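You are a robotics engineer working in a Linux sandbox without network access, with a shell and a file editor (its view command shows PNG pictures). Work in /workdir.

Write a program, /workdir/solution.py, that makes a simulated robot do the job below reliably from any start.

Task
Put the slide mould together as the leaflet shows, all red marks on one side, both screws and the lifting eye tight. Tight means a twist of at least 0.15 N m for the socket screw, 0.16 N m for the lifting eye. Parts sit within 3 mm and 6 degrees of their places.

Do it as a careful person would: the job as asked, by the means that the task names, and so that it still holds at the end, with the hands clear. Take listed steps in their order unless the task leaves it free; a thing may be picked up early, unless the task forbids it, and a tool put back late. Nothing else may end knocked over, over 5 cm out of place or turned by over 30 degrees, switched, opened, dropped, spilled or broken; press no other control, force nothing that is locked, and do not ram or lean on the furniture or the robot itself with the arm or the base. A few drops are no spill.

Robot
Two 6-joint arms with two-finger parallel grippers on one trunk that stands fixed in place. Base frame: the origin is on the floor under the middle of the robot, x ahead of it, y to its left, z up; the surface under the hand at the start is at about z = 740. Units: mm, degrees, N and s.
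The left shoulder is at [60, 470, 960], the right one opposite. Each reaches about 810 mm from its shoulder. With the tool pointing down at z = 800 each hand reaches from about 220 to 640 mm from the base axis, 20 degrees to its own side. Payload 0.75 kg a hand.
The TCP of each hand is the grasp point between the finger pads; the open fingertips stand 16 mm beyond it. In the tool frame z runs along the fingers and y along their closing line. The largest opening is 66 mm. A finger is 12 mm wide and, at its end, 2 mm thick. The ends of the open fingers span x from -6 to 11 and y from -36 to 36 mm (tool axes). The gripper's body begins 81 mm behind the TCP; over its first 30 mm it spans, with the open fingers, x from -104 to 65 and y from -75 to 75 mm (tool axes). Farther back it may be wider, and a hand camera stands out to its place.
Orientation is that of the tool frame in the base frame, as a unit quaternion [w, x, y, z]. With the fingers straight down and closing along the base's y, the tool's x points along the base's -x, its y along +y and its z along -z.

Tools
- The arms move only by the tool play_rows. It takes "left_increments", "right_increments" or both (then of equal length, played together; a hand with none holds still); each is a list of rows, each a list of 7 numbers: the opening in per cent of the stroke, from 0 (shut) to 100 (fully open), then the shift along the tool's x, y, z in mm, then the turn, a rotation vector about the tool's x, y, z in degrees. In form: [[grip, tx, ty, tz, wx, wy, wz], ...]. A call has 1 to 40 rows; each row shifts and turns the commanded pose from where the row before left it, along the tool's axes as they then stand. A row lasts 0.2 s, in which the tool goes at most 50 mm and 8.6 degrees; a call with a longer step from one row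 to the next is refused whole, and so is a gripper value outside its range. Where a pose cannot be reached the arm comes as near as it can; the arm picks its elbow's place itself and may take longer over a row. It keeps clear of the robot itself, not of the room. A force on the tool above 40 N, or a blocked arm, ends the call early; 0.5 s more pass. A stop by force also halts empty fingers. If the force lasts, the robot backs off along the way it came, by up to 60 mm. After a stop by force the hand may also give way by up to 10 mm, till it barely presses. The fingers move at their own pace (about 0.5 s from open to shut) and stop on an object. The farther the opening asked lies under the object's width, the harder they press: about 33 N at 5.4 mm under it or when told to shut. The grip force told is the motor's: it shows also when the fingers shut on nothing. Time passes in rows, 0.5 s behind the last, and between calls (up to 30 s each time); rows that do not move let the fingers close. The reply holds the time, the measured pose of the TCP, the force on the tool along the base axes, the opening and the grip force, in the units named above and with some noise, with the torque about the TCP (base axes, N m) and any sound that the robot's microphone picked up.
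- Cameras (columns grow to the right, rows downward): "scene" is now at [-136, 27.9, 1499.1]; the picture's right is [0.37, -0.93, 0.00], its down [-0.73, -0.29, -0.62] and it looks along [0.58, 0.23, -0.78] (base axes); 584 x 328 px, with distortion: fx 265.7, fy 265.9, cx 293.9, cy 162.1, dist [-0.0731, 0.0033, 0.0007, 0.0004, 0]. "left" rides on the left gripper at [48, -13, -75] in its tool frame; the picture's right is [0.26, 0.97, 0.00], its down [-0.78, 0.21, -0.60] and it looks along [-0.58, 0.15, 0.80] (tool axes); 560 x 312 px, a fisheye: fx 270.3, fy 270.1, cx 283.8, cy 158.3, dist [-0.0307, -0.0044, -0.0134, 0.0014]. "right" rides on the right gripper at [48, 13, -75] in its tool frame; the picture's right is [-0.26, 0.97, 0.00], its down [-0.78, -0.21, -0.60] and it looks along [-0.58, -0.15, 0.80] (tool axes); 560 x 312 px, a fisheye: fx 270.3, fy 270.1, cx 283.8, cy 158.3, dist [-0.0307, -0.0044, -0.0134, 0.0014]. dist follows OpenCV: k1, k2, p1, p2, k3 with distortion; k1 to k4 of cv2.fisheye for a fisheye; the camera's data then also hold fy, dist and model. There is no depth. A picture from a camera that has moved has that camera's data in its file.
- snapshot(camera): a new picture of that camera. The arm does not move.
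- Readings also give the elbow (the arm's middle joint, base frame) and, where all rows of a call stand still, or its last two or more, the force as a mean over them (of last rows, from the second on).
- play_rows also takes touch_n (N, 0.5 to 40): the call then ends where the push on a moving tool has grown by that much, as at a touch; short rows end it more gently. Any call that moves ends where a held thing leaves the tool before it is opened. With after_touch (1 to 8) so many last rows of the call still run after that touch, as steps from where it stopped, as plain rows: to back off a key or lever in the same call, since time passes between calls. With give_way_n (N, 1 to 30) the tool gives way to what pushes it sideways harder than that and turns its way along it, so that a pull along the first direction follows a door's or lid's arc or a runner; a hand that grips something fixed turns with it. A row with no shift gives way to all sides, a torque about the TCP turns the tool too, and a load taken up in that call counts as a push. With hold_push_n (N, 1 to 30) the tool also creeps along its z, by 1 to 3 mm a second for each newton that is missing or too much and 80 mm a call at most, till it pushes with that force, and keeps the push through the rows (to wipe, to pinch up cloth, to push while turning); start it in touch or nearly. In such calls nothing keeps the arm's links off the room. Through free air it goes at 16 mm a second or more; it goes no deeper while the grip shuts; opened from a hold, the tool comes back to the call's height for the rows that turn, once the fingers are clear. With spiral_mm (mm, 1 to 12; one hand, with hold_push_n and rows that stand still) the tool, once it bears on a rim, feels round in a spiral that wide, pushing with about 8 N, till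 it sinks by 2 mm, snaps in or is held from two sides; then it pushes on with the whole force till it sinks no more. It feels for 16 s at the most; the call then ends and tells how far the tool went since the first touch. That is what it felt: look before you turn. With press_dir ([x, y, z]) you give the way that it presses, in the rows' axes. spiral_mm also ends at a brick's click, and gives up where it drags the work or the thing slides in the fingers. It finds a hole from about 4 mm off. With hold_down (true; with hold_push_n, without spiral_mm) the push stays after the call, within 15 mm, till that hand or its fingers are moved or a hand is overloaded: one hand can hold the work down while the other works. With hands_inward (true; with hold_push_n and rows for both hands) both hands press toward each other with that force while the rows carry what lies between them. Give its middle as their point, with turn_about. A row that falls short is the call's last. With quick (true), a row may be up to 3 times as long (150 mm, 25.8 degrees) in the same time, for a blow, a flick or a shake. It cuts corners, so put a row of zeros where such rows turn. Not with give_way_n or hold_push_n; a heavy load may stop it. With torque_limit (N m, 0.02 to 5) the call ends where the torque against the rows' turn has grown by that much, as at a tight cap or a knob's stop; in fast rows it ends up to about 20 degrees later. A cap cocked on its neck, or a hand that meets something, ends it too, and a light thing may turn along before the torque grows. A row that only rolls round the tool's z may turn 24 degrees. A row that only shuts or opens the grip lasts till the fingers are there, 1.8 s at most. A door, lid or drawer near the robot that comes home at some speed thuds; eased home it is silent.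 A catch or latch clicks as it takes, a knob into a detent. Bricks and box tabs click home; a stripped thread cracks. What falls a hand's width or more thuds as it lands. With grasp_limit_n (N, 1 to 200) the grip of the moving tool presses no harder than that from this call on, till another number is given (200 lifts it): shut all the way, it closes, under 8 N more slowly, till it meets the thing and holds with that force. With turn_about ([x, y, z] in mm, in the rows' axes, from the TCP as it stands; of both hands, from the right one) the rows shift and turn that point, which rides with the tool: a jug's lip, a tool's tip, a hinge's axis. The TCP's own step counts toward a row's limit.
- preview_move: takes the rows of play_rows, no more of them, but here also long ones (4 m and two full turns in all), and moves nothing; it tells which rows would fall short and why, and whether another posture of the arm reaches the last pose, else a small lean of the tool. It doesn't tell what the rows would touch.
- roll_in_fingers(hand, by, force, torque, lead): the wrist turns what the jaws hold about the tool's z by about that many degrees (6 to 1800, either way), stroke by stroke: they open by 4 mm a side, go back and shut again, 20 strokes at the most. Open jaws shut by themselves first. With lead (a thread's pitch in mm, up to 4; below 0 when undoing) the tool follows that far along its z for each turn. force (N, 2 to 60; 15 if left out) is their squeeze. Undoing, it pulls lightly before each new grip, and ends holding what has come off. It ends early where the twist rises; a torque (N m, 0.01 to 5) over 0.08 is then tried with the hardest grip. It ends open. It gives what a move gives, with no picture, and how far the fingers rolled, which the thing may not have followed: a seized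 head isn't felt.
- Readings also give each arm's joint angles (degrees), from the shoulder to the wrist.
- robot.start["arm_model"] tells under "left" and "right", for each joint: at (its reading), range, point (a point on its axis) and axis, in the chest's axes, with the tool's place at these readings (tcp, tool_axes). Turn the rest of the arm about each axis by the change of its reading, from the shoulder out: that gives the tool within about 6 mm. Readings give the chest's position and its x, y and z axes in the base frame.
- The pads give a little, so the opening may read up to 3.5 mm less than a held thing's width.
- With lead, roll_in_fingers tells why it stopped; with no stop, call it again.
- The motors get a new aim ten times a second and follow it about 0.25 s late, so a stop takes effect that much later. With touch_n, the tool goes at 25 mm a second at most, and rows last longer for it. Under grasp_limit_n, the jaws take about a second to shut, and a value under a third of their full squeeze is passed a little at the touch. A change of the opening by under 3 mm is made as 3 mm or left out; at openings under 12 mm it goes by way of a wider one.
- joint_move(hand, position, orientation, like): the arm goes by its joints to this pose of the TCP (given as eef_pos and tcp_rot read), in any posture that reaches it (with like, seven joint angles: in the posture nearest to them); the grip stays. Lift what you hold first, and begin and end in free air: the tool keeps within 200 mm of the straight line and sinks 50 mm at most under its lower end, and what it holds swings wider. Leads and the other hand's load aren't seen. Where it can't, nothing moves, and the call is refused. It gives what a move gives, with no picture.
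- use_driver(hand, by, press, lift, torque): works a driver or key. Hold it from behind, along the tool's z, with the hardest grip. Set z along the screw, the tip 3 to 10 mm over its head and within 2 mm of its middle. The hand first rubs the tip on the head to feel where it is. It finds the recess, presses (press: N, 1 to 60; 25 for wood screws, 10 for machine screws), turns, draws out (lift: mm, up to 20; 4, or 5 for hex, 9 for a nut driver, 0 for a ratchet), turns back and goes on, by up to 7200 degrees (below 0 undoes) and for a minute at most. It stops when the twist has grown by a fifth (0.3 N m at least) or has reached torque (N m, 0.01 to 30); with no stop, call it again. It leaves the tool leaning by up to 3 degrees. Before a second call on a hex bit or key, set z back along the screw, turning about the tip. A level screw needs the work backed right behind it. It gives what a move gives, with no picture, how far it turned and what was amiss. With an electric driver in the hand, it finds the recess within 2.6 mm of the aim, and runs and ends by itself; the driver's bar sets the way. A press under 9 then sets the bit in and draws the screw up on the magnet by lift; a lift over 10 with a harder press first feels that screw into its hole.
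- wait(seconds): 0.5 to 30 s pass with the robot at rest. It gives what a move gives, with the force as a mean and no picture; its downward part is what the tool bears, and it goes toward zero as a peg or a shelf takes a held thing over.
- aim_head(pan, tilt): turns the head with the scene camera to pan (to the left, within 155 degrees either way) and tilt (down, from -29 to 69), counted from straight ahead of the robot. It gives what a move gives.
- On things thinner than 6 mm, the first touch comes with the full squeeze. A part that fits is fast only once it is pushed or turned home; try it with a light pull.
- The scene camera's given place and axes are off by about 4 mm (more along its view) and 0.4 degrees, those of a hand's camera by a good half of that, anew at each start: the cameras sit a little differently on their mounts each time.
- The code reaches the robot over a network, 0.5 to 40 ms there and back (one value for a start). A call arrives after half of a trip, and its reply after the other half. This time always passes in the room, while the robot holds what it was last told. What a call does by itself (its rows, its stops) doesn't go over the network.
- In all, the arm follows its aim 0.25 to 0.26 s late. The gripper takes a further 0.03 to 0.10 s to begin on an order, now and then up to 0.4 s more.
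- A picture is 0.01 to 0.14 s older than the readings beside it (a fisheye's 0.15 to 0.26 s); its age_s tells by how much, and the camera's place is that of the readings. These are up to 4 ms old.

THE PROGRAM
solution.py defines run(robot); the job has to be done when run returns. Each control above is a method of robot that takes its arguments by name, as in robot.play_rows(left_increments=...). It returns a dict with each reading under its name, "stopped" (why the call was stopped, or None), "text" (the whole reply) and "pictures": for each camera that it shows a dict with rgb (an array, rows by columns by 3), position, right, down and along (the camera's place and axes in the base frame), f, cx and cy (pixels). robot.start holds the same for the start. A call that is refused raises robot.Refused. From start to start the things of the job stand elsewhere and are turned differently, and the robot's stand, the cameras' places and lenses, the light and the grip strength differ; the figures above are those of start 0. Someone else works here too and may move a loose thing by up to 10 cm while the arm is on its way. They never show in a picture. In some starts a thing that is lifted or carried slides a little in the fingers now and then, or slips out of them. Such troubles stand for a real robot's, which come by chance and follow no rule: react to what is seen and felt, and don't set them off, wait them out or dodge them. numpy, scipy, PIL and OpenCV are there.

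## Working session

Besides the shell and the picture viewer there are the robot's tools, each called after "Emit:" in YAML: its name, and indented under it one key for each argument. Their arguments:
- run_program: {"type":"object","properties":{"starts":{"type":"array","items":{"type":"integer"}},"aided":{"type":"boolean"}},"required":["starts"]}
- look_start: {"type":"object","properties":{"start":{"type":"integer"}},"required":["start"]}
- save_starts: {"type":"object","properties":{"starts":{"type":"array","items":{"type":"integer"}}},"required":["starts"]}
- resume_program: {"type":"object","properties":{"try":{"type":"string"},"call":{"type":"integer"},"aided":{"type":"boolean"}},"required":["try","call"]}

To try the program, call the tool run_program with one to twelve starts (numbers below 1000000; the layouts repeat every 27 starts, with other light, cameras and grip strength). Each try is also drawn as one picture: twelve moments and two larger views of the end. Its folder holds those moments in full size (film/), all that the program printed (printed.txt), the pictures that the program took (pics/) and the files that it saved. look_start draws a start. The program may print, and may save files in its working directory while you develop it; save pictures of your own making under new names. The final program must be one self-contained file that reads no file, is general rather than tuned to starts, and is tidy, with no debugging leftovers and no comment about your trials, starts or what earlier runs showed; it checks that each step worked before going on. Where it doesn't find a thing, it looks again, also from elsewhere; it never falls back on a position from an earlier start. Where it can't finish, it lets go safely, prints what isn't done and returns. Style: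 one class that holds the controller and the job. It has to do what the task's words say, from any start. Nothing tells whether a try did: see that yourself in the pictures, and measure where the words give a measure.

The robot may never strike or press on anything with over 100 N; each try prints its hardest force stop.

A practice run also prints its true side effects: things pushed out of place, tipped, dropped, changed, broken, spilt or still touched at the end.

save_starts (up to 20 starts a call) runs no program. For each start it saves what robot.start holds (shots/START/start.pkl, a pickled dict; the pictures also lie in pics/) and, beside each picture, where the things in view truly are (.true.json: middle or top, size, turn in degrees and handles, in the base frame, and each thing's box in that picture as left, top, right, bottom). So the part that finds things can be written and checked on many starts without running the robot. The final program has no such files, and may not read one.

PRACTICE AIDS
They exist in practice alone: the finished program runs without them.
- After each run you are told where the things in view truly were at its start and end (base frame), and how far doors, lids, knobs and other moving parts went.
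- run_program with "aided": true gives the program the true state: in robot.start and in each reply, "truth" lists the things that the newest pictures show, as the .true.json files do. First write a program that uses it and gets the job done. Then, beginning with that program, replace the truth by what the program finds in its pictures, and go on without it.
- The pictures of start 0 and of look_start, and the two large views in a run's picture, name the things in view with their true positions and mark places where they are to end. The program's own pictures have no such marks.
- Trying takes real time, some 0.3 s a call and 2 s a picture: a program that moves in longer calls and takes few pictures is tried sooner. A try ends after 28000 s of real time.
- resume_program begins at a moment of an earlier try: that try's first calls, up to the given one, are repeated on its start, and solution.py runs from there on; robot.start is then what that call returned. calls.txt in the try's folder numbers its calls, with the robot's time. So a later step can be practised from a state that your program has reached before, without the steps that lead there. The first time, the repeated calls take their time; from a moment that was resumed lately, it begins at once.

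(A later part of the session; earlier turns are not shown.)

```bash
cd /workdir && tail -c +29001 src/f_job.py | head -c 22000
```

```text
t.score > (0.88 if part.name == 'washer' or arm.bumped else 0.7):
                break
        self.note_hold(bare, arm, best)  #D
        seen = best.score > (0.62 if part.name == 'washer' else part.kind.sure) and sum(best.seen) >= 8
        if seen:
            arm.hold = best.pose
            if best.slid or part.kind.large:
                arm.gripped = best.pose
        view.screens[1:] = [new_body(part.shape, inverse(arm.mount) @ arm.hold)]
        return seen

    # ------------------------------------------------------------ getting to know the place

    def survey(self):
        """Finds the large things, and what else is in the way, in a picture from the head."""
        for arm in self.arms:
            self.park(arm)
        view = self.scene = new_view(self.call('snapshot', camera='scene')['pictures']['scene'])
        large = [thing for thing in self.things[:5] if thing.on is None]
        if self.calibrated:
            steady = [body for thing in large if thing.pose is not None for body in [thing] + self.riders(thing)]
            found = fit(view, steady, view.pose, (6, 6, 8, 0.5, 0.5, 0.5), 12)
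            view.pose = view.pose @ inverse(found.pose) @ view.pose
            self.log('scene camera', found.scores)  #D
        for thing in large:
            if thing.pose is not None and self.measure(view, thing, thing.pose, 3).score > 0.55:
                continue
            thing.last = thing.last if thing.pose is None else thing.pose
            best = self.guesses(view, thing, TABLE_AREA)[0]
            if best.score > 0.45 and not best.on:
                self.settle(thing, best.pose)
        self.chart()

    def chart(self):
        """Notes what the head's last picture shows besides the table and the known things."""
        wide, self.clutter = table_map(self.scene, self.standing())
        if not self.ready:
            self.offside, self.wall = wide, back_wall(wide)

    def first_sight(self, view, thing):
        """Finds a large thing in a picture from a hand whose place is as yet some degrees and centimetres off."""
        best = None
        for pose in spot(view, self.marks(thing, 0), new_ground(square(thing.pose[:3, 3], 45)),
                         yaw_of(thing.pose) + np.arange(-9, 10, 3), 3, 2):
            ray = view.pose[:3, 3] - pose[:3, 3]
            for height in (0, -14, 14):
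                found = self.measure(view, thing, shifted(pose, ray / ray[2] * height), 10)
                again = self.measure(view, thing, found.pose, 10) if found.score < 0.75 else found
                best = max([found, again] + [best] * bool(best), key=lambda guess: guess.score)
                if best.score > 0.75:
                    return best
        return best

    def calibrate_arms(self):
        """Looks at the large things from several sides with each hand, to learn where the arms truly point."""
        sightings = []
        for arm in self.arms:
            self.look(arm)
            own = []
            for name, tilt, roll in SURVEY[arm.name] + [(name, tilt - 10, roll + 35) for name, tilt, roll in SURVEY[arm.name]]:
                thing = self.thing(name)
                if thing.pose is None or len(own) == 6:
                    continue
                tilts = tilt + np.array([0, 10, -10, 20, -20, 30, 40])
                try:
                    view = self.look_at([arm], lambda arm: viewpoints(arm, thing.pose[:3, 3], 260, tilts, [roll], 885), [thing])
                except RuntimeError:
                    continue
                found = self.first_sight(view, thing)
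                self.note_fit('first', view, thing, found)  #D
                if found.score > 0.62:
                    own.append(new_sighting(arm, self.joints(arm), view, thing, found))
            if len(own) < 3:
                raise RuntimeError(f'the {arm.name} hand sees too little to find its bearings')
            sightings += own
        guesses = {thing.name: thing.pose for thing in self.standing()}
        while True:
            places, misfits = calibrate(self.arms, sightings, guesses)
            self.log('misfits', misfits)  #D
            if misfits.max() < 2.5 or len(sightings) <= 8:
                break
            sightings.pop(misfits.argmax())
        for name, pose in places.items():
            self.settle(self.thing(name), pose)
        self.calibrated = True
        self.note_calibration()  #D

    def confirm(self, part, pose):
        """Looks closely, from two sides, at a place on the table where a part may lie; tells whether it does."""
        kind, found = part.kind, []
        for rolls in ((0, 80, -80), (-70, 70, 130, -130, 20)):
            point = middle_of(part, pose)
            try:
                view = self.look_over(self.arms, new_body(part.shape, pose), point, 250 if kind.large else 190, rolls)
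            except RuntimeError:
                break
            likely = [guess for guess in self.guesses(view, part, square(point, 20 if found else 35), 4)
                      if guess.score > kind.sure + (-0.08 if found else 0.03) and credible(kind, guess, kind.plain)]
            if not likely or found and np.linalg.norm(middle_of(part, likely[0].pose) - point) > 12:
                return False
            found.append((likely[0].score - angle_between(view.pose[:3, 3] - point, Z) / 150, likely[0]))
            pose = likely[0].pose
        if found:
            self.adopt(part, max(found, key=lambda pair: pair[0])[1])
        return bool(found)

    def locate(self, part):
        """Looks for a part where it last was, from the head, and else all over the table. Tells whether it is found."""
        tried, rolls = [], np.roll((0, 80, -80), part.searches)

        def follow(view, area, most):
            for guess in self.guesses(view, part, area, 10):
                point = middle_of(part, guess.pose)
                near = min(np.linalg.norm((point - arm.root[:3, 3])[:2]) for arm in self.arms) < 770
                inside = point[1] < self.area[3] and (point[0] > TRUNK_FRONT + 18 or guess.score > 0.65) or part.kind.large
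                fresh = all(np.linalg.norm(point - other) > 25 or guess.score > score + 0.15 for other, score in tried)
                likely = guess.score > max(0.55 - guess.colour, 0.28 * (view.fisheye or bool(guess.on)))
                if most and near and inside and fresh and likely and credible(part.kind, guess, part.kind.plain / 2):
                    tried.append((point, guess.score))
                    most -= 1
                    if self.confirm(part, guess.pose):
                        return True
            return False

        def search(point, distance):
            try:
                view = self.look_over(self.arms, new_body(SHAPES['insert'], frame(point)), point, distance, rolls)
            except RuntimeError:
                return False
            return follow(view, square(point, distance / 2), 2)

        if part.last is None:
            return follow(self.scene, self.area, 5) or any(search(point, 340) for point in SWEEP)
        last = np.r_[part.last[:2, 3], TABLE]
        tops = [carry(thing.pose, (x, 0, max([22] + [rider.place[2, 3] for rider in self.riders(thing)])))
                for thing in (self.base, self.rack) for x in (-65, 65) if thing.pose is not None and not part.kind.large]
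        tops, sweep = (sorted(points, key=lambda point: np.linalg.norm(point - last)) for points in (tops, SWEEP))
        return (search(last, 300) or any(search(point, 190) for point in tops if np.linalg.norm(point - last) < 160)
                or follow(self.scene, self.area, 5) or any(search(point, 340) for point in sweep))

    def find(self, thing):
        """Finds a lost thing: in a place into which it may have dropped, or else on the table."""
        def distance(home):
            return np.linalg.norm((home.on.pose @ home.place - thing.last)[:2, 3])

        if thing.searches < 3:
            for home in sorted((home for home in thing.homes if distance(home) < 120), key=distance):
                self.lodge(thing, home)
                if self.inspect(thing):
                    return
                thing.on = thing.seat = thing.pose = None
            self.survey()
        if thing.pose is None and (thing.searches == 3 or not self.locate(thing)):
            thing.searches = min(3, thing.searches + 1)
            raise RuntimeError(f'the {thing.name} is nowhere to be seen')
        thing.searches = 0
        self.chart()

    # ------------------------------------------------------------ taking and putting

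    def plan(self, part, seat):
        """The next hop of a part on its way to its seat. Where the way is risky, more places on the table are tried."""
        kind, room = part.kind, self.room(part)
        goal = self.base.pose @ seat.place
        on_rib = part.name == 'washer' and part.on is self.rack and part.place[2, 3] > self.rack.kind.decks[0] + 4
        routes = []
        for spacing in (30, 10):
            stations = [new_station(spins_of(part.pose, spacing // 2) if kind.round else [part.pose], part.seat)]
            stations += stations_for(kind, part.pose, self.arms, room, spacing)
            if part.name == 'eye':
                stations += [new_station([pose], EYE_STAND) for pose in spins_of(self.base.pose @ EYE_STAND.place)]
            stations.append(new_station(spins_of(goal, spacing // 2) if seat.spins else [goal], seat))
            routes += [route for route in best_routes(kind, self.arms, room, stations) if (route.grasp.short > 0) == on_rib]
            if any(route.cost < RISKY for route in routes):
                break
        if not routes:
            raise RuntimeError(f'there is no way to take the {part.name} to its place')
        route = min(routes, key=lambda route: route.cost + 12 * part.tried.count((route.arm.name, route.number)))
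        self.note_route(part, route)  #D
        return route

    def come_down(self, arm, part, grasp, tool):
        """Lowers the open fingers round a part, and does it again if they come to rest too far off."""
        for again in range(3):
            if again:
                self.line(arm, raised(self.tool(arm), 14), 5, free=False)
            self.line(arm, raised(tool, -3.5 * grasp.resting), 6, free=not grasp.resting)
            if grasp.resting and (self.tool(arm) - tool)[2, 3] < -1.5:
                self.sink(arm, tool[2, 3] - 7)
            error = (self.tool(arm) - tool)[:3, 3]
            self.log('  at grasp', error)  #D
            level = part.kind.large or (error[2] < 5.5 if grasp.resting else -1.8 < error[2] < 2.2)
            if level and abs(error @ unit(tool[:3, 0] * (1, 1, 0))) < 2.5:
                break
        if error[2] > (5.5 if grasp.resting else 3.5):
            raise RuntimeError(f'the fingers did not get down to the {part.name}')
        if grasp.resting and part.name != 'washer':
            self.sync(arm)
            self.sink(arm, self.tool(arm)[2, 3] - 2)

    def take(self, part, route):
        """Picks a part up. Gives False if it has been moved, so that the plan no longer holds."""
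        arm, grasp = route.arm, route.grasp
        spin, planned = inverse(part.pose) @ route.start, route.start @ grasp.pose
        top = carry(route.start, part.kind.points)[:, 2].max()
        clear = max(25, top - carry(planned, TIPS)[:, 2].min() + 9)
        arm.opening = grasp.opening
        backs = [(90, 0, -95), (60, 0, -130), (0, 0, -100)] if part.kind.large else [(0, 0, -HOVER), (30, 0, -HOVER - 20)]
        offers = [moved(planned, (*back, 0, 0, 0)) for back in backs] + [raised(planned, HOVER + 25), raised(planned, 150)]
        offers += viewpoints(arm, middle_of(part), 220 if part.kind.large else 150, (0, 20, -20, 40), (0, 80, -80))
        offers = [offer for offer in offers if angle_between(carry(offer, arm.mount[:3, 3]) - middle_of(part), Z) < 58]
        part.tried.append((arm.name, route.number))
        before, view = part.pose, self.look_at([arm], lambda arm: offers, [part])
        close = self.keep_up_with(view, arm, part.on or part)
        if part.on and not (close and self.sight(view, part)) and not self.inspect(part):
            self.uproot(part)
            raise RuntimeError(f'the {part.name} is not where it was')
        if part.kind.round and abs(before[2, 2]) > 0.9:
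            spin = flat(0, 0, 0, yaw_of(inverse(part.pose) @ route.start))
        tool = part.pose @ spin @ grasp.pose
        if np.linalg.norm(tool[:3, 3] - planned[:3, 3]) > 12 or np.linalg.norm(step_between(planned, tool)[3:]) > 10:
            part.tried.clear()
            return False
        if np.linalg.norm((self.tool(arm) - tool)[:2, 3]) > 12 or np.linalg.norm(step_between(self.tool(arm), tool)[3:]) > 12:
            self.travel(arm, raised(tool, max(clear, min(70, 0.8 * (self.tool(arm) - tool)[2, 3]))))
        self.line(arm, raised(tool, clear), 10)
        view = self.look(arm)
        seen = self.track(view, part.on or part, widely=False) and (not part.on or self.sight(view, part))
        if not seen and close and len(part.tried) < 2:
            return False
        self.seize(part, route, part.pose @ spin)
        part.tried.clear()
        return True

    def seize(self, part, route, pose):
        """Shuts the fingers on the part under them, lifts it, and sees how it hangs."""
        arm, grasp = route.arm, route.grasp
        self.come_down(arm, part, grasp, pose @ grasp.pose)
        width = self.pinch(arm) if grasp.resting and part.name == 'washer' else self.grip(arm, 0)
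        self.log('  shut', width, 'of', grasp.width)  #D
        if not (-2.5 if part.name == 'insert' else -4) < width - grasp.width < 2.5:
            self.grip(arm, grasp.opening)
            raise RuntimeError(f'the fingers did not close on the {part.name} as they should')
        meant = raised(pose @ grasp.pose, (self.tool(arm) - pose @ grasp.pose)[2, 3] * grasp.resting)
        offset = carry(inverse(self.tool(arm)) @ meant, grasp.middle) - grasp.middle
        arm.hold = arm.gripped = frame(offset * (1, 0, 1)) @ inverse(grasp.held)
        arm.part, arm.route, arm.grasp, arm.bumped = part, route, grasp, False
        height, on_table = lift_from(part.seat), part.on is None
        self.uproot(part)
        part.stuck, part.felt, part.turned = False, False, 0.0
        arm.load = load_of(part.kind, arm.hold)
        if part.kind.mass > 0.5 and on_table:
            self.draw_in(arm)
        foot = self.tool(arm)
        self.rise(arm, height)
        self.check_grip(arm)
        if not self.weigh_up(self.look(arm), arm) and part.kind.large:
            arm.load = None
            self.line(arm, foot, 4, free=False)
            self.grip(arm, grasp.opening)
            self.miss(arm)

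    def draw_in(self, arm):
        """Slides a gripped part over the table to where the shoulder can lift it."""
        tool = self.tool(arm)
        shift = best_slide(arm, self.room(), tool)
        self.log('  strain', strain(arm, tool, arm.load), 'slide', shift)  #D
        if shift.any():
            load, arm.load = arm.load, None
            try:
                self.line(arm, shifted(tool, shift), 6, free=False)
            finally:
                arm.load = load if arm.part else None
            self.log('  slid', (self.tool(arm) - tool)[:3, 3], strain(arm, self.tool(arm), load))  #D

    def check_grip(self, arm):
        if self.reading(arm, 'opening') < 0.4 * arm.grasp.width:
            self.miss(arm)

    def let_go(self, arm, pose, seat=None):
        """Opens the fingers on a part that has come to rest at a pose, and rises clear of it."""
        part, grasp = arm.part, arm.grasp
        top = carry(pose, part.kind.points)[:, 2].max() - carry(self.tool(arm), TIPS)[:, 2].min()
        arm.part = arm.load = None
        if seat:
            self.lodge(part, Record(on=self.base, place=inverse(self.base.pose) @ pose, seat=seat))
        else:
            self.settle(part, pose)
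        self.grip(arm, grasp.width + 4 if seat and seat.tight else grasp.opening)
        self.rise(arm, max(45, top + 15))

    def set_down(self, arm, pose):
        """Puts the held part on the table."""
        tool = raised(pose @ inverse(arm.hold), arm.grasp.short)
        self.travel(arm, raised(tool, 30))
        self.check_grip(arm)
        self.line(arm, raised(tool, 12), 8)
        arm.load = None
        tall = carry(tool, TIPS)[:, 2].min() > TABLE + 12 and not arm.part.kind.large
        for depth in (-3, -7, -11, -15) if tall else [0.5 if arm.grasp.short else -1.5]:
            self.line(arm, raised(tool, depth), 4, free=False)
            if (self.tool(arm) - tool)[2, 3] > depth + 2:
                break
        shift = (self.tool(arm) @ arm.hold - pose)[:3, 3]
        self.log('  set down', shift)  #D
        self.let_go(arm, shifted(pose, shift * (1, 1, 0)))

    def lay_down(self, arm):
        """Lowers the held part till it rests on whatever is under it, and lets go."""
        tool, arm.load = self.tool(arm), None
        height = headroom(self.room().near, tool @ arm.hold, arm.part.kind.points)
        self.line(arm, raised(tool, -height - 3), 5, free=False, touch_n=8)
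        self.let_go(arm, self.tool(arm) @ arm.hold)

    def line_up(self, arm, seat, place):
        """Brings the held part just over its seat, by sight. Gives the pose that it is to come to."""
        part = arm.part
        above = raised(self.base.pose @ place @ inverse(arm.hold), seat.entry + 18)
        ahead, aside = unit(above[:3, 0] * (1, 1, 0)), unit(above[:3, 1] * (1, 1, 0))
        steps = [100 * ahead, 110 * aside, -110 * aside, 70 * ahead + 70 * aside, 70 * ahead - 70 * aside]
        offers = [shifted(above, step + 12 * Z) for step in steps]
        if not part.name.endswith('plate'):
            offers = [above, raised(above, 15), raised(above, 35), shifted(above, 40 * ahead + 30 * Z)]
        if strain(arm, above, arm.load) > LIFTABLE - 0.5:
            lowest = max(solve(arm, raised(above, 12))[0][1], self.joints(arm)[1] + arm.zeros[1]) + 0.3
            offers = [raised(offer, height) for height in (0, 25, 50, 75) for offer in offers + [shifted(above, -110 * ahead)]]
            offers = [offer for offer in offers if solve(arm, within_reach(arm, offer))[0][1] < lowest]
        before = self.base.pose
        view = self.look_at([arm], lambda arm: offers, [self.base] + self.riders(self.base))
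        self.check_grip(arm)
        self.weigh_up(view, arm)
        close = self.keep_up_with(view, arm, self.base)
        goal = self.base.pose @ place
        if not close or np.linalg.norm((self.base.pose - before)[:2, 3]) > 15:
            if not np.isfinite(grasp_costs(arm, self.room(), goal[None], arm.grasp, seat, True)[0]):
                raise RuntimeError('the base has been moved')
            self.travel(arm, raised(goal @ inverse(arm.hold), seat.entry + 30))
            self.track(self.look(arm), self.base, widely=False)
            goal = self.base.pose @ place
        if np.linalg.norm((self.tool(arm) @ arm.hold - goal)[:2, 3]) > 12:
            self.line(arm, raised(goal @ inverse(arm.hold), seat.entry + 30), 12)
            self.line(arm, raised(goal @ inverse(arm.hold), seat.entry + 14), 8)
            self.weigh_up(self.look(arm), arm)
        return goal

    def close_in(self, arm, tool, within):
        """Comes down to a pose in free air, and again with a corrected aim till it is within so many mm sideways.

        Every joint takes a run-up, so that its friction acts the same way each time."""
        end, top = joint_path(arm, [tool, raised(tool, 9)])
        way = np.where(end < top, -1, 1) * np.maximum(np.abs(end - top), RUN_UP)
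        self.line(arm, pose_at(arm, end - way), 8)
        end, light = end - arm.zeros, strain(arm, tool, arm.load) < LIFTABLE - 0.3
        aim = end - lag_at(arm, end, way)
        for again in range(4 if light else 1):
            if light:
                self.steer(arm, end - way - lag_at(arm, end, -way))
            self.steer(arm, aim)
            self.log('  closing in', (self.tool(arm) - tool)[:3, 3])  #D
            if np.linalg.norm((self.tool(arm) - tool)[:3, 3] * (1, 1, 0.3)) < within + 0.1 * again:
                break
            aim = aim + (end - self.joints(arm)).clip(-1, 1) * (0.7 if again else 1)

    def bear_down(self, arm, tool):
        """Goes down to a pose at which a heavy part rests, so that the arm no longer carries it."""
        load, arm.load = arm.load, None
        try:
            self.line(arm, raised(tool, -2.5), 3, free=False)
        finally:
            arm.load = load if arm.part else None

    def rock_in(self, arm, goal, tool):
        """Lowers the core, and shifts it about till both of its tabs drop into their notches. Tells whether they did."""
        self.bear_down(arm, tool)
        for shift in ROCKING:
            gap = (self.tool(arm) - tool)[2, 3]
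            self.log('  lowered to', 0, (self.tool(arm) - tool)[:3, 3], self.reading(arm, 'ft_force'))  #D
            if gap < 2.2:
                break
            aside = shifted(tool, goal[:3, :3] @ shift)
            self.sync(arm)
            self.line(arm, raised(aside, gap + 1), 2.5, free=False)
            self.bear_down(arm, aside)
        return (self.tool(arm) - tool)[2, 3] < 2.2

    def lower(self, arm, seat, goal, searching):
        """Lowers the held part into its seat; tells whether it got there. searching: it feels for the way at the rim."""
        part, tool, last = arm.part, goal @ inverse(arm.hold), max(seat.short, arm.grasp.short)
        if solve(arm, tool)[1] < 1:
            raise RuntimeError(f'the {part.name} cannot be put in as it now hangs')
        if not seat.entry:
            self.close_in(arm, raised(tool, last + 1.3), 0.5)
            self.sink(arm, tool[2, 3] + arm.grasp.short - 1.5)
            return True
        self.close_in(arm, raised(tool, seat.entry + 3), 1.0 if part.kind.large else 0.5)
        self.log('  over sea
```

```bash
cd /workdir && tail -c +51001 src/f_job.py
```

```text
t', step_between(goal, self.tool(arm) @ arm.hold))  #D
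        arm.bumped, lag = True, self.joints(arm) - arm.aim
        if part.name == 'core':
            return self.rock_in(arm, goal, tool)
        for depth in [*np.arange(seat.entry - 7, last + 2, -10), last]:
            at_rim = (self.tool(arm) - tool)[2, 3] > seat.entry - 2
            if not depth and part.kind.large:
                self.bear_down(arm, tool)
            elif lag is None:
                self.line(arm, raised(tool, depth or -2.5), 3, free=False)
            else:
                self.sink(arm, tool[2, 3] + min(depth or -2, seat.entry - 6), lag)
            self.log('  lowered to', depth, (self.tool(arm) - tool)[:3, 3], self.reading(arm, 'ft_force'))  #D
            limit = min(depth + min(3.5, 0.4 * seat.entry), seat.entry - 2.2)
            if (self.tool(arm) - tool)[2, 3] > limit and (searching or not at_rim):
                self.seek(arm, 8)
                lag = None
            gap = (self.tool(arm) - tool)[:3, 3]
            self.log('  then', gap)  #D
            if gap[2] > limit or np.hypot(*gap[:2]) > 6:
                return part.name.endswith('plate') and gap[2] < seat.entry - 9
            if gap[2] < last + 1:
                break
            tool = shifted(tool, gap * (1, 1, 0))
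        return part.name != 'eye' or self.stands(arm, goal)

    def stands(self, arm, goal):
        """Looks whether the held part is upright in its hole, and has not just given way in the fingers."""
        self.weigh_up(self.look(arm), arm)
        pose = self.tool(arm) @ arm.hold
        gap = (pose - goal)[:3, 3]
        self.log('  stands', gap, angle_between(pose[:3, 2], Z))  #D
        return angle_between(pose[:3, 2], Z) < 7 and np.hypot(*gap[:2]) < 5 and gap[2] < 3

    def washers_under(self, seat):
        return [thing for thing in self.things
                if thing.name == 'washer' and thing.goal and seat.thread and (thing.goal.place == seat.place)[:2].all()]

    def put_in(self, arm, seat, pose):
        """Puts the held part into a seat on the base. The eye gets its first turn there, so that it stands."""
        part, place = arm.part, inverse(self.base.pose) @ pose
        part.homes.append(Record(on=self.base, place=place, seat=seat))
        for count, peck in enumerate([None] * 3 if part.kind.large else PECKS + [None] * 2):
            for washer in self.washers_under(seat) if count and count % 2 == 0 else []:
                washer.done = False
                self.finish(washer)
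                if not washer.done:
                    raise RuntimeError('the washer has been pushed aside')
            if seat.spins and solve(arm, self.base.pose @ place @ inverse(arm.hold))[1] < 6:
                places = spins_of(place)
                tools = self.base.pose @ places @ inverse(arm.hold)
                place = places[tool_costs(arm, self.room(), tools, arm.grasp.snug, lift_from(seat), seat.tight).argmin()]
            goal = self.line_up(arm, seat, place)
            aside = turn(Z * heading(self.tool(arm)[:3, 0])) @ (*(peck or (0, 0)), 0)
            if self.lower(arm, seat, shifted(goal, aside), searching=peck is None):
                break
            self.rise(arm, max(15, seat.entry + 18 - (self.tool(arm) @ arm.hold - goal)[2, 3]))
        else:
            raise RuntimeError(f'the {part.name} does not go in')
        if seat.thread and part.name == 'eye':
            start = self.tool(arm)
            foot = (goal[:3, 3] + carry(start, arm.hold[:3, 3])) / 2
            self.glide(arm, first_stroke(arm, self.room(), raised(start, -2), foot), free=False)
            part.turned = -turn_of(self.tool(arm) @ inverse(start))[2] % 360
            self.log('  first stroke', part.turned, (self.tool(arm) @ arm.hold - goal)[:3, 3])  #D
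            goal = goal @ flat(0, 0, 0, -part.turned)
        part.felt = True
        self.let_go(arm, goal, seat)

    # ------------------------------------------------------------ tightening, pressing and checking

    def feel_along(self, arm, path, strokes):
        """Turns what the fingers hold step by step, till it stays behind and so forces them apart.

        Gives how far it did that, and the least opening."""
        least = self.reading(arm, 'opening')
        for aim in self.ahead_of_lag(arm, path)[0]:
            self.steer(arm, aim)
            opening = self.reading(arm, 'opening')
            least = max(min(least, opening), strokes.narrowest)
            self.note_feel(arm)  #D
            if opening - least > strokes.forced or arm.aim is not aim:
                break
        return opening - least, least

    def tighten(self, part):
        """Turns a screw or the eye, which stands in its thread, stroke by stroke. Tells whether it got tight.

        It is tight when its flats force the jaws apart, which takes well over the twist that is asked for."""
        seat, room, eye = part.seat, self.room(part), part.name == 'eye'
        foot = carry(self.base.pose, seat.place[:3, 3])
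        plans = [plan for plan in (strokes_at(arm, room, foot, eye) for arm in self.arms) if plan]
        if not plans:
            raise RuntimeError(f'there is no room to turn the {part.name}')
        strokes = min(plans, key=lambda plan: plan.cost)
        arm, facing, shift, sag = strokes.arm, heading(part.pose[:3, 1]), np.zeros(3), 0.0
        self.log('STROKES', arm.name, strokes.cost, strokes.lean, len(strokes.poses))  #D

        def next_stroke():
            poses = [shifted(pose, shift + Z * max(0, strokes.fall - part.turned / 360 * PITCH)) for pose in strokes.poses]
            askew = [abs((heading(pose[:3, 1]) - facing + 90) % 180 - 90) * eye for pose in poses[:max(1, len(poses) - 2)]]
            return poses[next((index for index, angle in enumerate(askew) if angle < 5.5), int(np.argmin(askew))):]

        def drawn_from(pose):
            """How far the shut fingers are from a pose, along their closing line and in height."""
            error, across = (self.tool(arm) - pose)[:3, 3], unit(pose[:3, 1] * (1, 1, 0))
            return (error @ across * across + error * Z).clip(-3, 3)

        arm.opening = strokes.opening + 6
        self.travel(arm, raised(next_stroke()[0], 40))
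        if not self.track(self.look(arm), self.base, widely=False):
            self.keep_up_with(self.look(arm), arm, self.base)
            raise RuntimeError('the base has been moved')
        shift = (carry(self.base.pose, seat.place[:3, 3]) - foot) * (1, 1, 0)
        self.line(arm, next_stroke()[0], 6, free=False)
        full, stop, proofs, misses = 360 * seat.thread / PITCH, None, 0, 0
        for _ in range(int(2 * full / (10 * len(strokes.poses))) + 8):
            poses = next_stroke()
            aims = [raised(pose, -sag) for pose in poses]
            self.grip(arm, strokes.opening)
            self.glide(arm, way_back(arm, self.tool(arm), aims), free=False)
            width = self.grip(arm, 0)
            start, errors, forced = self.joints(arm), [drawn_from(poses[0])], 0.0
            if not -4 < width - strokes.width < 4:
                misses, shift = misses + 1, shift - Z
                if misses > 3 or eye:
                    raise RuntimeError(f'the fingers lost the {part.name} while turning it')
            elif stop and eye or part.turned > strokes.loose * full:
                forced, least = self.feel_along(arm, joint_path(arm, aims[1:]), strokes)
                if not eye and least > 11.3 and part.turned > full + 300:
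                    shift[2] = min(2, shift[2] + 0.6)
            else:
                stop = self.glide(arm, joint_path(arm, aims[1:]), free=False, **({'torque_limit': 0.3} if eye else {}))
            angle = sweep_of(arm, start, self.joints(arm))
            part.turned += angle
            facing = heading(self.tool(arm)[:3, 1]) + 3.5 * max(0, self.reading(arm, 'opening') - width) * eye
            part.place = seat.place @ flat(0, 0, -min(seat.thread, part.turned / 360 * PITCH), facing - 90 - yaw_of(self.base.pose))
            self.settle(self.base, self.base.pose)
            error = np.mean(errors + [drawn_from(poses[-1])] * (angle > 10 * len(poses) - 15), 0)
            shift, sag = shift + 0.7 * error * (1, 1, 0), np.clip(sag + 0.6 * error[2], -4, 4)
            self.note_stroke(arm, part, part.turned, angle, width, stop, poses, forced, error, shift, sag)  #D
            proofs += forced > strokes.forced
            if proofs == strokes.proofs:
                break
        self.grip(arm, strokes.opening)
        self.rise(arm, 45)
        return proofs == strokes.proofs

    def press(self, part):
        """Pushes a part down with the tips of the shut fingers. Gives how far over its seat it is felt to be then."""
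        home = self.base.pose @ part.seat.place
        tools = np.array([pose @ new_grasp((0, 0, 0), 0, lean, 0, 0, depth=0).pose
                          for lean in (0, -15, 15, -30, 30) for pose in spins_of(frame(carry(home, part.kind.crown)))])
        room, offers = self.room(part), []
        for arm in self.arms:
            turns = np.array([np.linalg.norm(step_between(self.tool(arm), tool)[3:]) for tool in tools])
            costs = tool_costs(arm, room, raised_all(tools, 2), finger_points(0), 30)
            costs += turns / 60 + 8 * (1 + tools[:, 2, 2]) + 2 * arm.parked
            offers.append((costs.min(), arm, tools[costs.argmin()]))
        cost, arm, tool = min(offers, key=lambda offer: offer[0])
        height = (part.pose - home)[2, 3]
        if np.isfinite(cost):
            arm.opening = 0
            self.travel(arm, raised(tool, max(0, height) + 25))
            self.line(arm, raised(tool, max(0, height) + 10), 5)
            self.line(arm, raised(tool, -12), 3, free=False)
            self.log('  pressed', (self.tool(arm) - tool)[:3, 3], self.reading(arm, 'ft_force'))  #D
            height = (self.tool(arm) - tool)[2, 3]
            self.line(arm, raised(tool, height + 10), 4, free=False)
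            self.line(arm, raised(tool, height + 45), 10)
            arm.opening = 40
        return height

    def finish(self, part):
        """Sees to it that a part in its seat is home there and tight; else it is stuck, and has to be put in anew."""
        def height():
            if not self.inspect(part):
                self.uproot(part)
                raise RuntimeError(f'the {part.name} is not in its place')
            ends = part.kind.points if part.kind.large else [(0, 0, 0)]
            return (carry(part.place, ends) - carry(seat.place, ends))[:, 2].max() - 0.7 * part.kind.large

        seat, felt, part.felt = part.seat, part.felt, False
        gap = 0.0 if felt and seat.thread else height()
        off = step_between(seat.place, part.place)
        if seat.thread:
            tight = gap < 4 and self.tighten(part)
            gap = 0.0 if tight and part.turned / 360 * PITCH > 0.8 * seat.thread else height() + seat.thread
            part.done = tight and gap < 2
            part.stuck = gap > 2 and (part.turned < 360 or not tight)
        else:
            askew = np.hypot(*off[:2]) > 1.8 if part.name == 'washer' else abs(off[1]) + 1.54 * abs(off[5]) > 2.3
            if part.name in ('washer', 'core') and askew:
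                gap = np.inf
            elif part.name != 'washer' and (gap > 2 or part.name.endswith('plug')):
                gap = min(self.press(part), height())
            part.done = gap < 2.5 or part.name == 'washer' and not askew
            part.stuck = not part.done
        if part.done:
            part.place = seat.place @ flat(0, 0, -seat.thread, yaw_of(part.place) * seat.spins)
            self.settle(self.base, self.base.pose)
        self.note_done(part, gap)  #D

    # ------------------------------------------------------------ the whole job

    def hop(self, part):
        """Takes a part one hop toward its goal; tells whether it is seen to be home there."""
        seat, route = part.goal, next((arm.route for arm in self.arms if arm.part is part), None)
        if not route:
            for thing in [self.base] + [home.on for home in part.homes] + [part.on, part]:
                if thing and thing.pose is None:
                    self.find(thing)
            if part.seat is not seat or part.stuck:
                if part.kind.mass > 0.5:
                    self.survey()
                route = self.plan(part, seat)
                for washer in self.washers_under(seat) if route.seat and part.seat is not seat else []:
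                    washer.done = False
                    self.persist(self.hop, washer)
                if not self.take(part, route):
                    return False
        if route and route.seat:
            self.put_in(route.arm, route.seat, route.end)
        elif route:
            self.set_down(route.arm, route.end)
        if part.seat is seat:
            self.finish(part)
        return part.done

    def put_aside(self, arm):
        """Puts the held part on the table, where there is room and strength for that."""
        kind, room = arm.part.kind, self.room()
        if headroom(room.near, self.tool(arm) @ arm.hold, kind.points) < 15:
            self.rise(arm, 20)
        tool, out = self.tool(arm), distance_from(arm.root[:3, 3])
        least = out(tool[None, :3, 3])[0] - 30 if strain(arm, tool, arm.load) > LIFTABLE + 0.3 else 0
        stations = table_stations(kind, room, kind.rests, [distance_from(tool[:3, 3])])
        if carry(arm.route.start, kind.points)[:, 2].min() < TABLE + 2 and kind.large:
            stations.append(new_station([arm.route.start], cost=4))
        offers = [(cost + station.cost, pose) for station in stations if out(station.poses[:1, :3, 3])[0] > least
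                  for cost, pose in zip(grasp_costs(arm, room, station.poses, arm.grasp, None, True), station.poses)]
        cost, pose = min(offers, key=lambda offer: offer[0], default=(np.inf, None))
        if np.isfinite(cost):
            self.set_down(arm, pose)

    def recover(self):
        """After a mishap, empties the hands if that can be done well, and lifts them clear."""
        for arm in self.arms:
            if arm.part:
                arm.load = load_of(arm.part.kind, arm.hold)
                self.check_grip(arm)
                self.put_aside(arm)
            elif not arm.parked and clearance(arm, self.room(), self.tool(arm)[None], bulk(arm))[0] < 45:
                self.grip(arm, max(arm.opening, min(STROKE, self.reading(arm, 'opening') + 6)))
                self.rise(arm, 50)

    def persist(self, step, *details):
        """Repeats a step, with a recovery after each mishap, till it tells that it is done."""
        trouble = None
        for _ in range(TRIES):
            try:
                if trouble:
                    self.recover()
                trouble = None
                if step(*details):
                    return
            except (RuntimeError, self.robot.Refused) as error:
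                trouble = error
                self.log('TROUBLE', trouble)  #D
        raise RuntimeError(trouble or 'a part could not be put in its place')

    def assemble(self, name, seat):
        """Brings the nearest part of that name into its seat, by as many hops and tries as it takes."""
        def remoteness(part):
            return min(np.linalg.norm((part.pose - arm.root)[:2, 3]) for arm in self.arms) if part.pose is not None else 999

        part = min((thing for thing in self.things if thing.name == name and not thing.done), key=remoteness)
        part.goal = seat
        self.persist(self.hop, part)

    def fetch_early(self, part):
        """Moves a part to a free place if it lies on another, or if the grown mould would bar the way to it.

        Tells whether all is well."""
        if part.pose is None and part.last is None:
            return True
        if part.pose is None:
            self.find(part)
        kind, left = part.kind, self.arms[0].root[:3, 3]
        top = new_body(SHAPES['top plate'], self.base.pose @ dict(STEPS)['top plate'].place)
        rooms = self.room(part), new_room(self.standing(part) + [top], self.wall, self.clutter)
        places = table_stations(kind, rooms[1], kind.rests[:1], [distance_from(left, least=430)])
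        places = [pose for place in places if place.cost < 2 for pose in place.poses]
        if not places:
            return True
        stations = [new_station(spins_of(part.pose) if kind.round else [part.pose]), new_station(places)]
        now, later = (min(best_routes(kind, self.arms, room, stations), key=lambda route: route.cost, default=None)
                      for room in rooms)
        if not now or later and later.cost < now.cost + 12 and not part.on:
            return True
        self.note_route(part, now)  #D
        if self.take(part, now):
            self.set_down(now.arm, now.end)
        return False

    def get_ready(self):
        self.call('aim_head', pan=5, tilt=55)
        self.survey()
        self.calibrate_arms()
        self.survey()
        leftmost = max(carry(thing.pose, thing.kind.points)[:, 1].max() for thing in self.standing())
        self.area = (*TABLE_AREA[:3], leftmost - 20)
        found = [self.locate(thing) for thing in self.things[:8] if thing.pose is None]
        self.chart()
        if all(found):
            self.offside |= cv2.dilate(self.clutter.astype(np.uint8), disc(8)) > 0
        self.ready = True
        self.note_world()  #D
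        for name in ('bush', 'eye'):
            self.persist(self.fetch_early, self.thing(name))

    def leave_off(self):
        """Lets go of whatever is held, and takes both hands clear."""
        for attempt in range(4):
            try:
                for arm in self.arms:
                    if arm.part and attempt:
                        self.lay_down(arm)
                self.recover()
                if not any(arm.part for arm in self.arms):
                    for arm in self.arms:
                        self.park(arm)
                    return
            except (RuntimeError, self.robot.Refused) as trouble:
                print(f'While taking the hands clear: {trouble}.')

    def run(self):
        steps = list(STEPS)
        try:
            self.get_ready()
            while steps:
                self.assemble(*steps[0])
                steps.pop(0)
            print('The mould is put together.')
        except (RuntimeError, self.robot.Refused) as trouble:
            print(f'Stopped: {trouble}. Not done: {", ".join(name for name, _ in steps)}.')
        self.leave_off()


def run(robot):
    MouldJob(robot).run()
```

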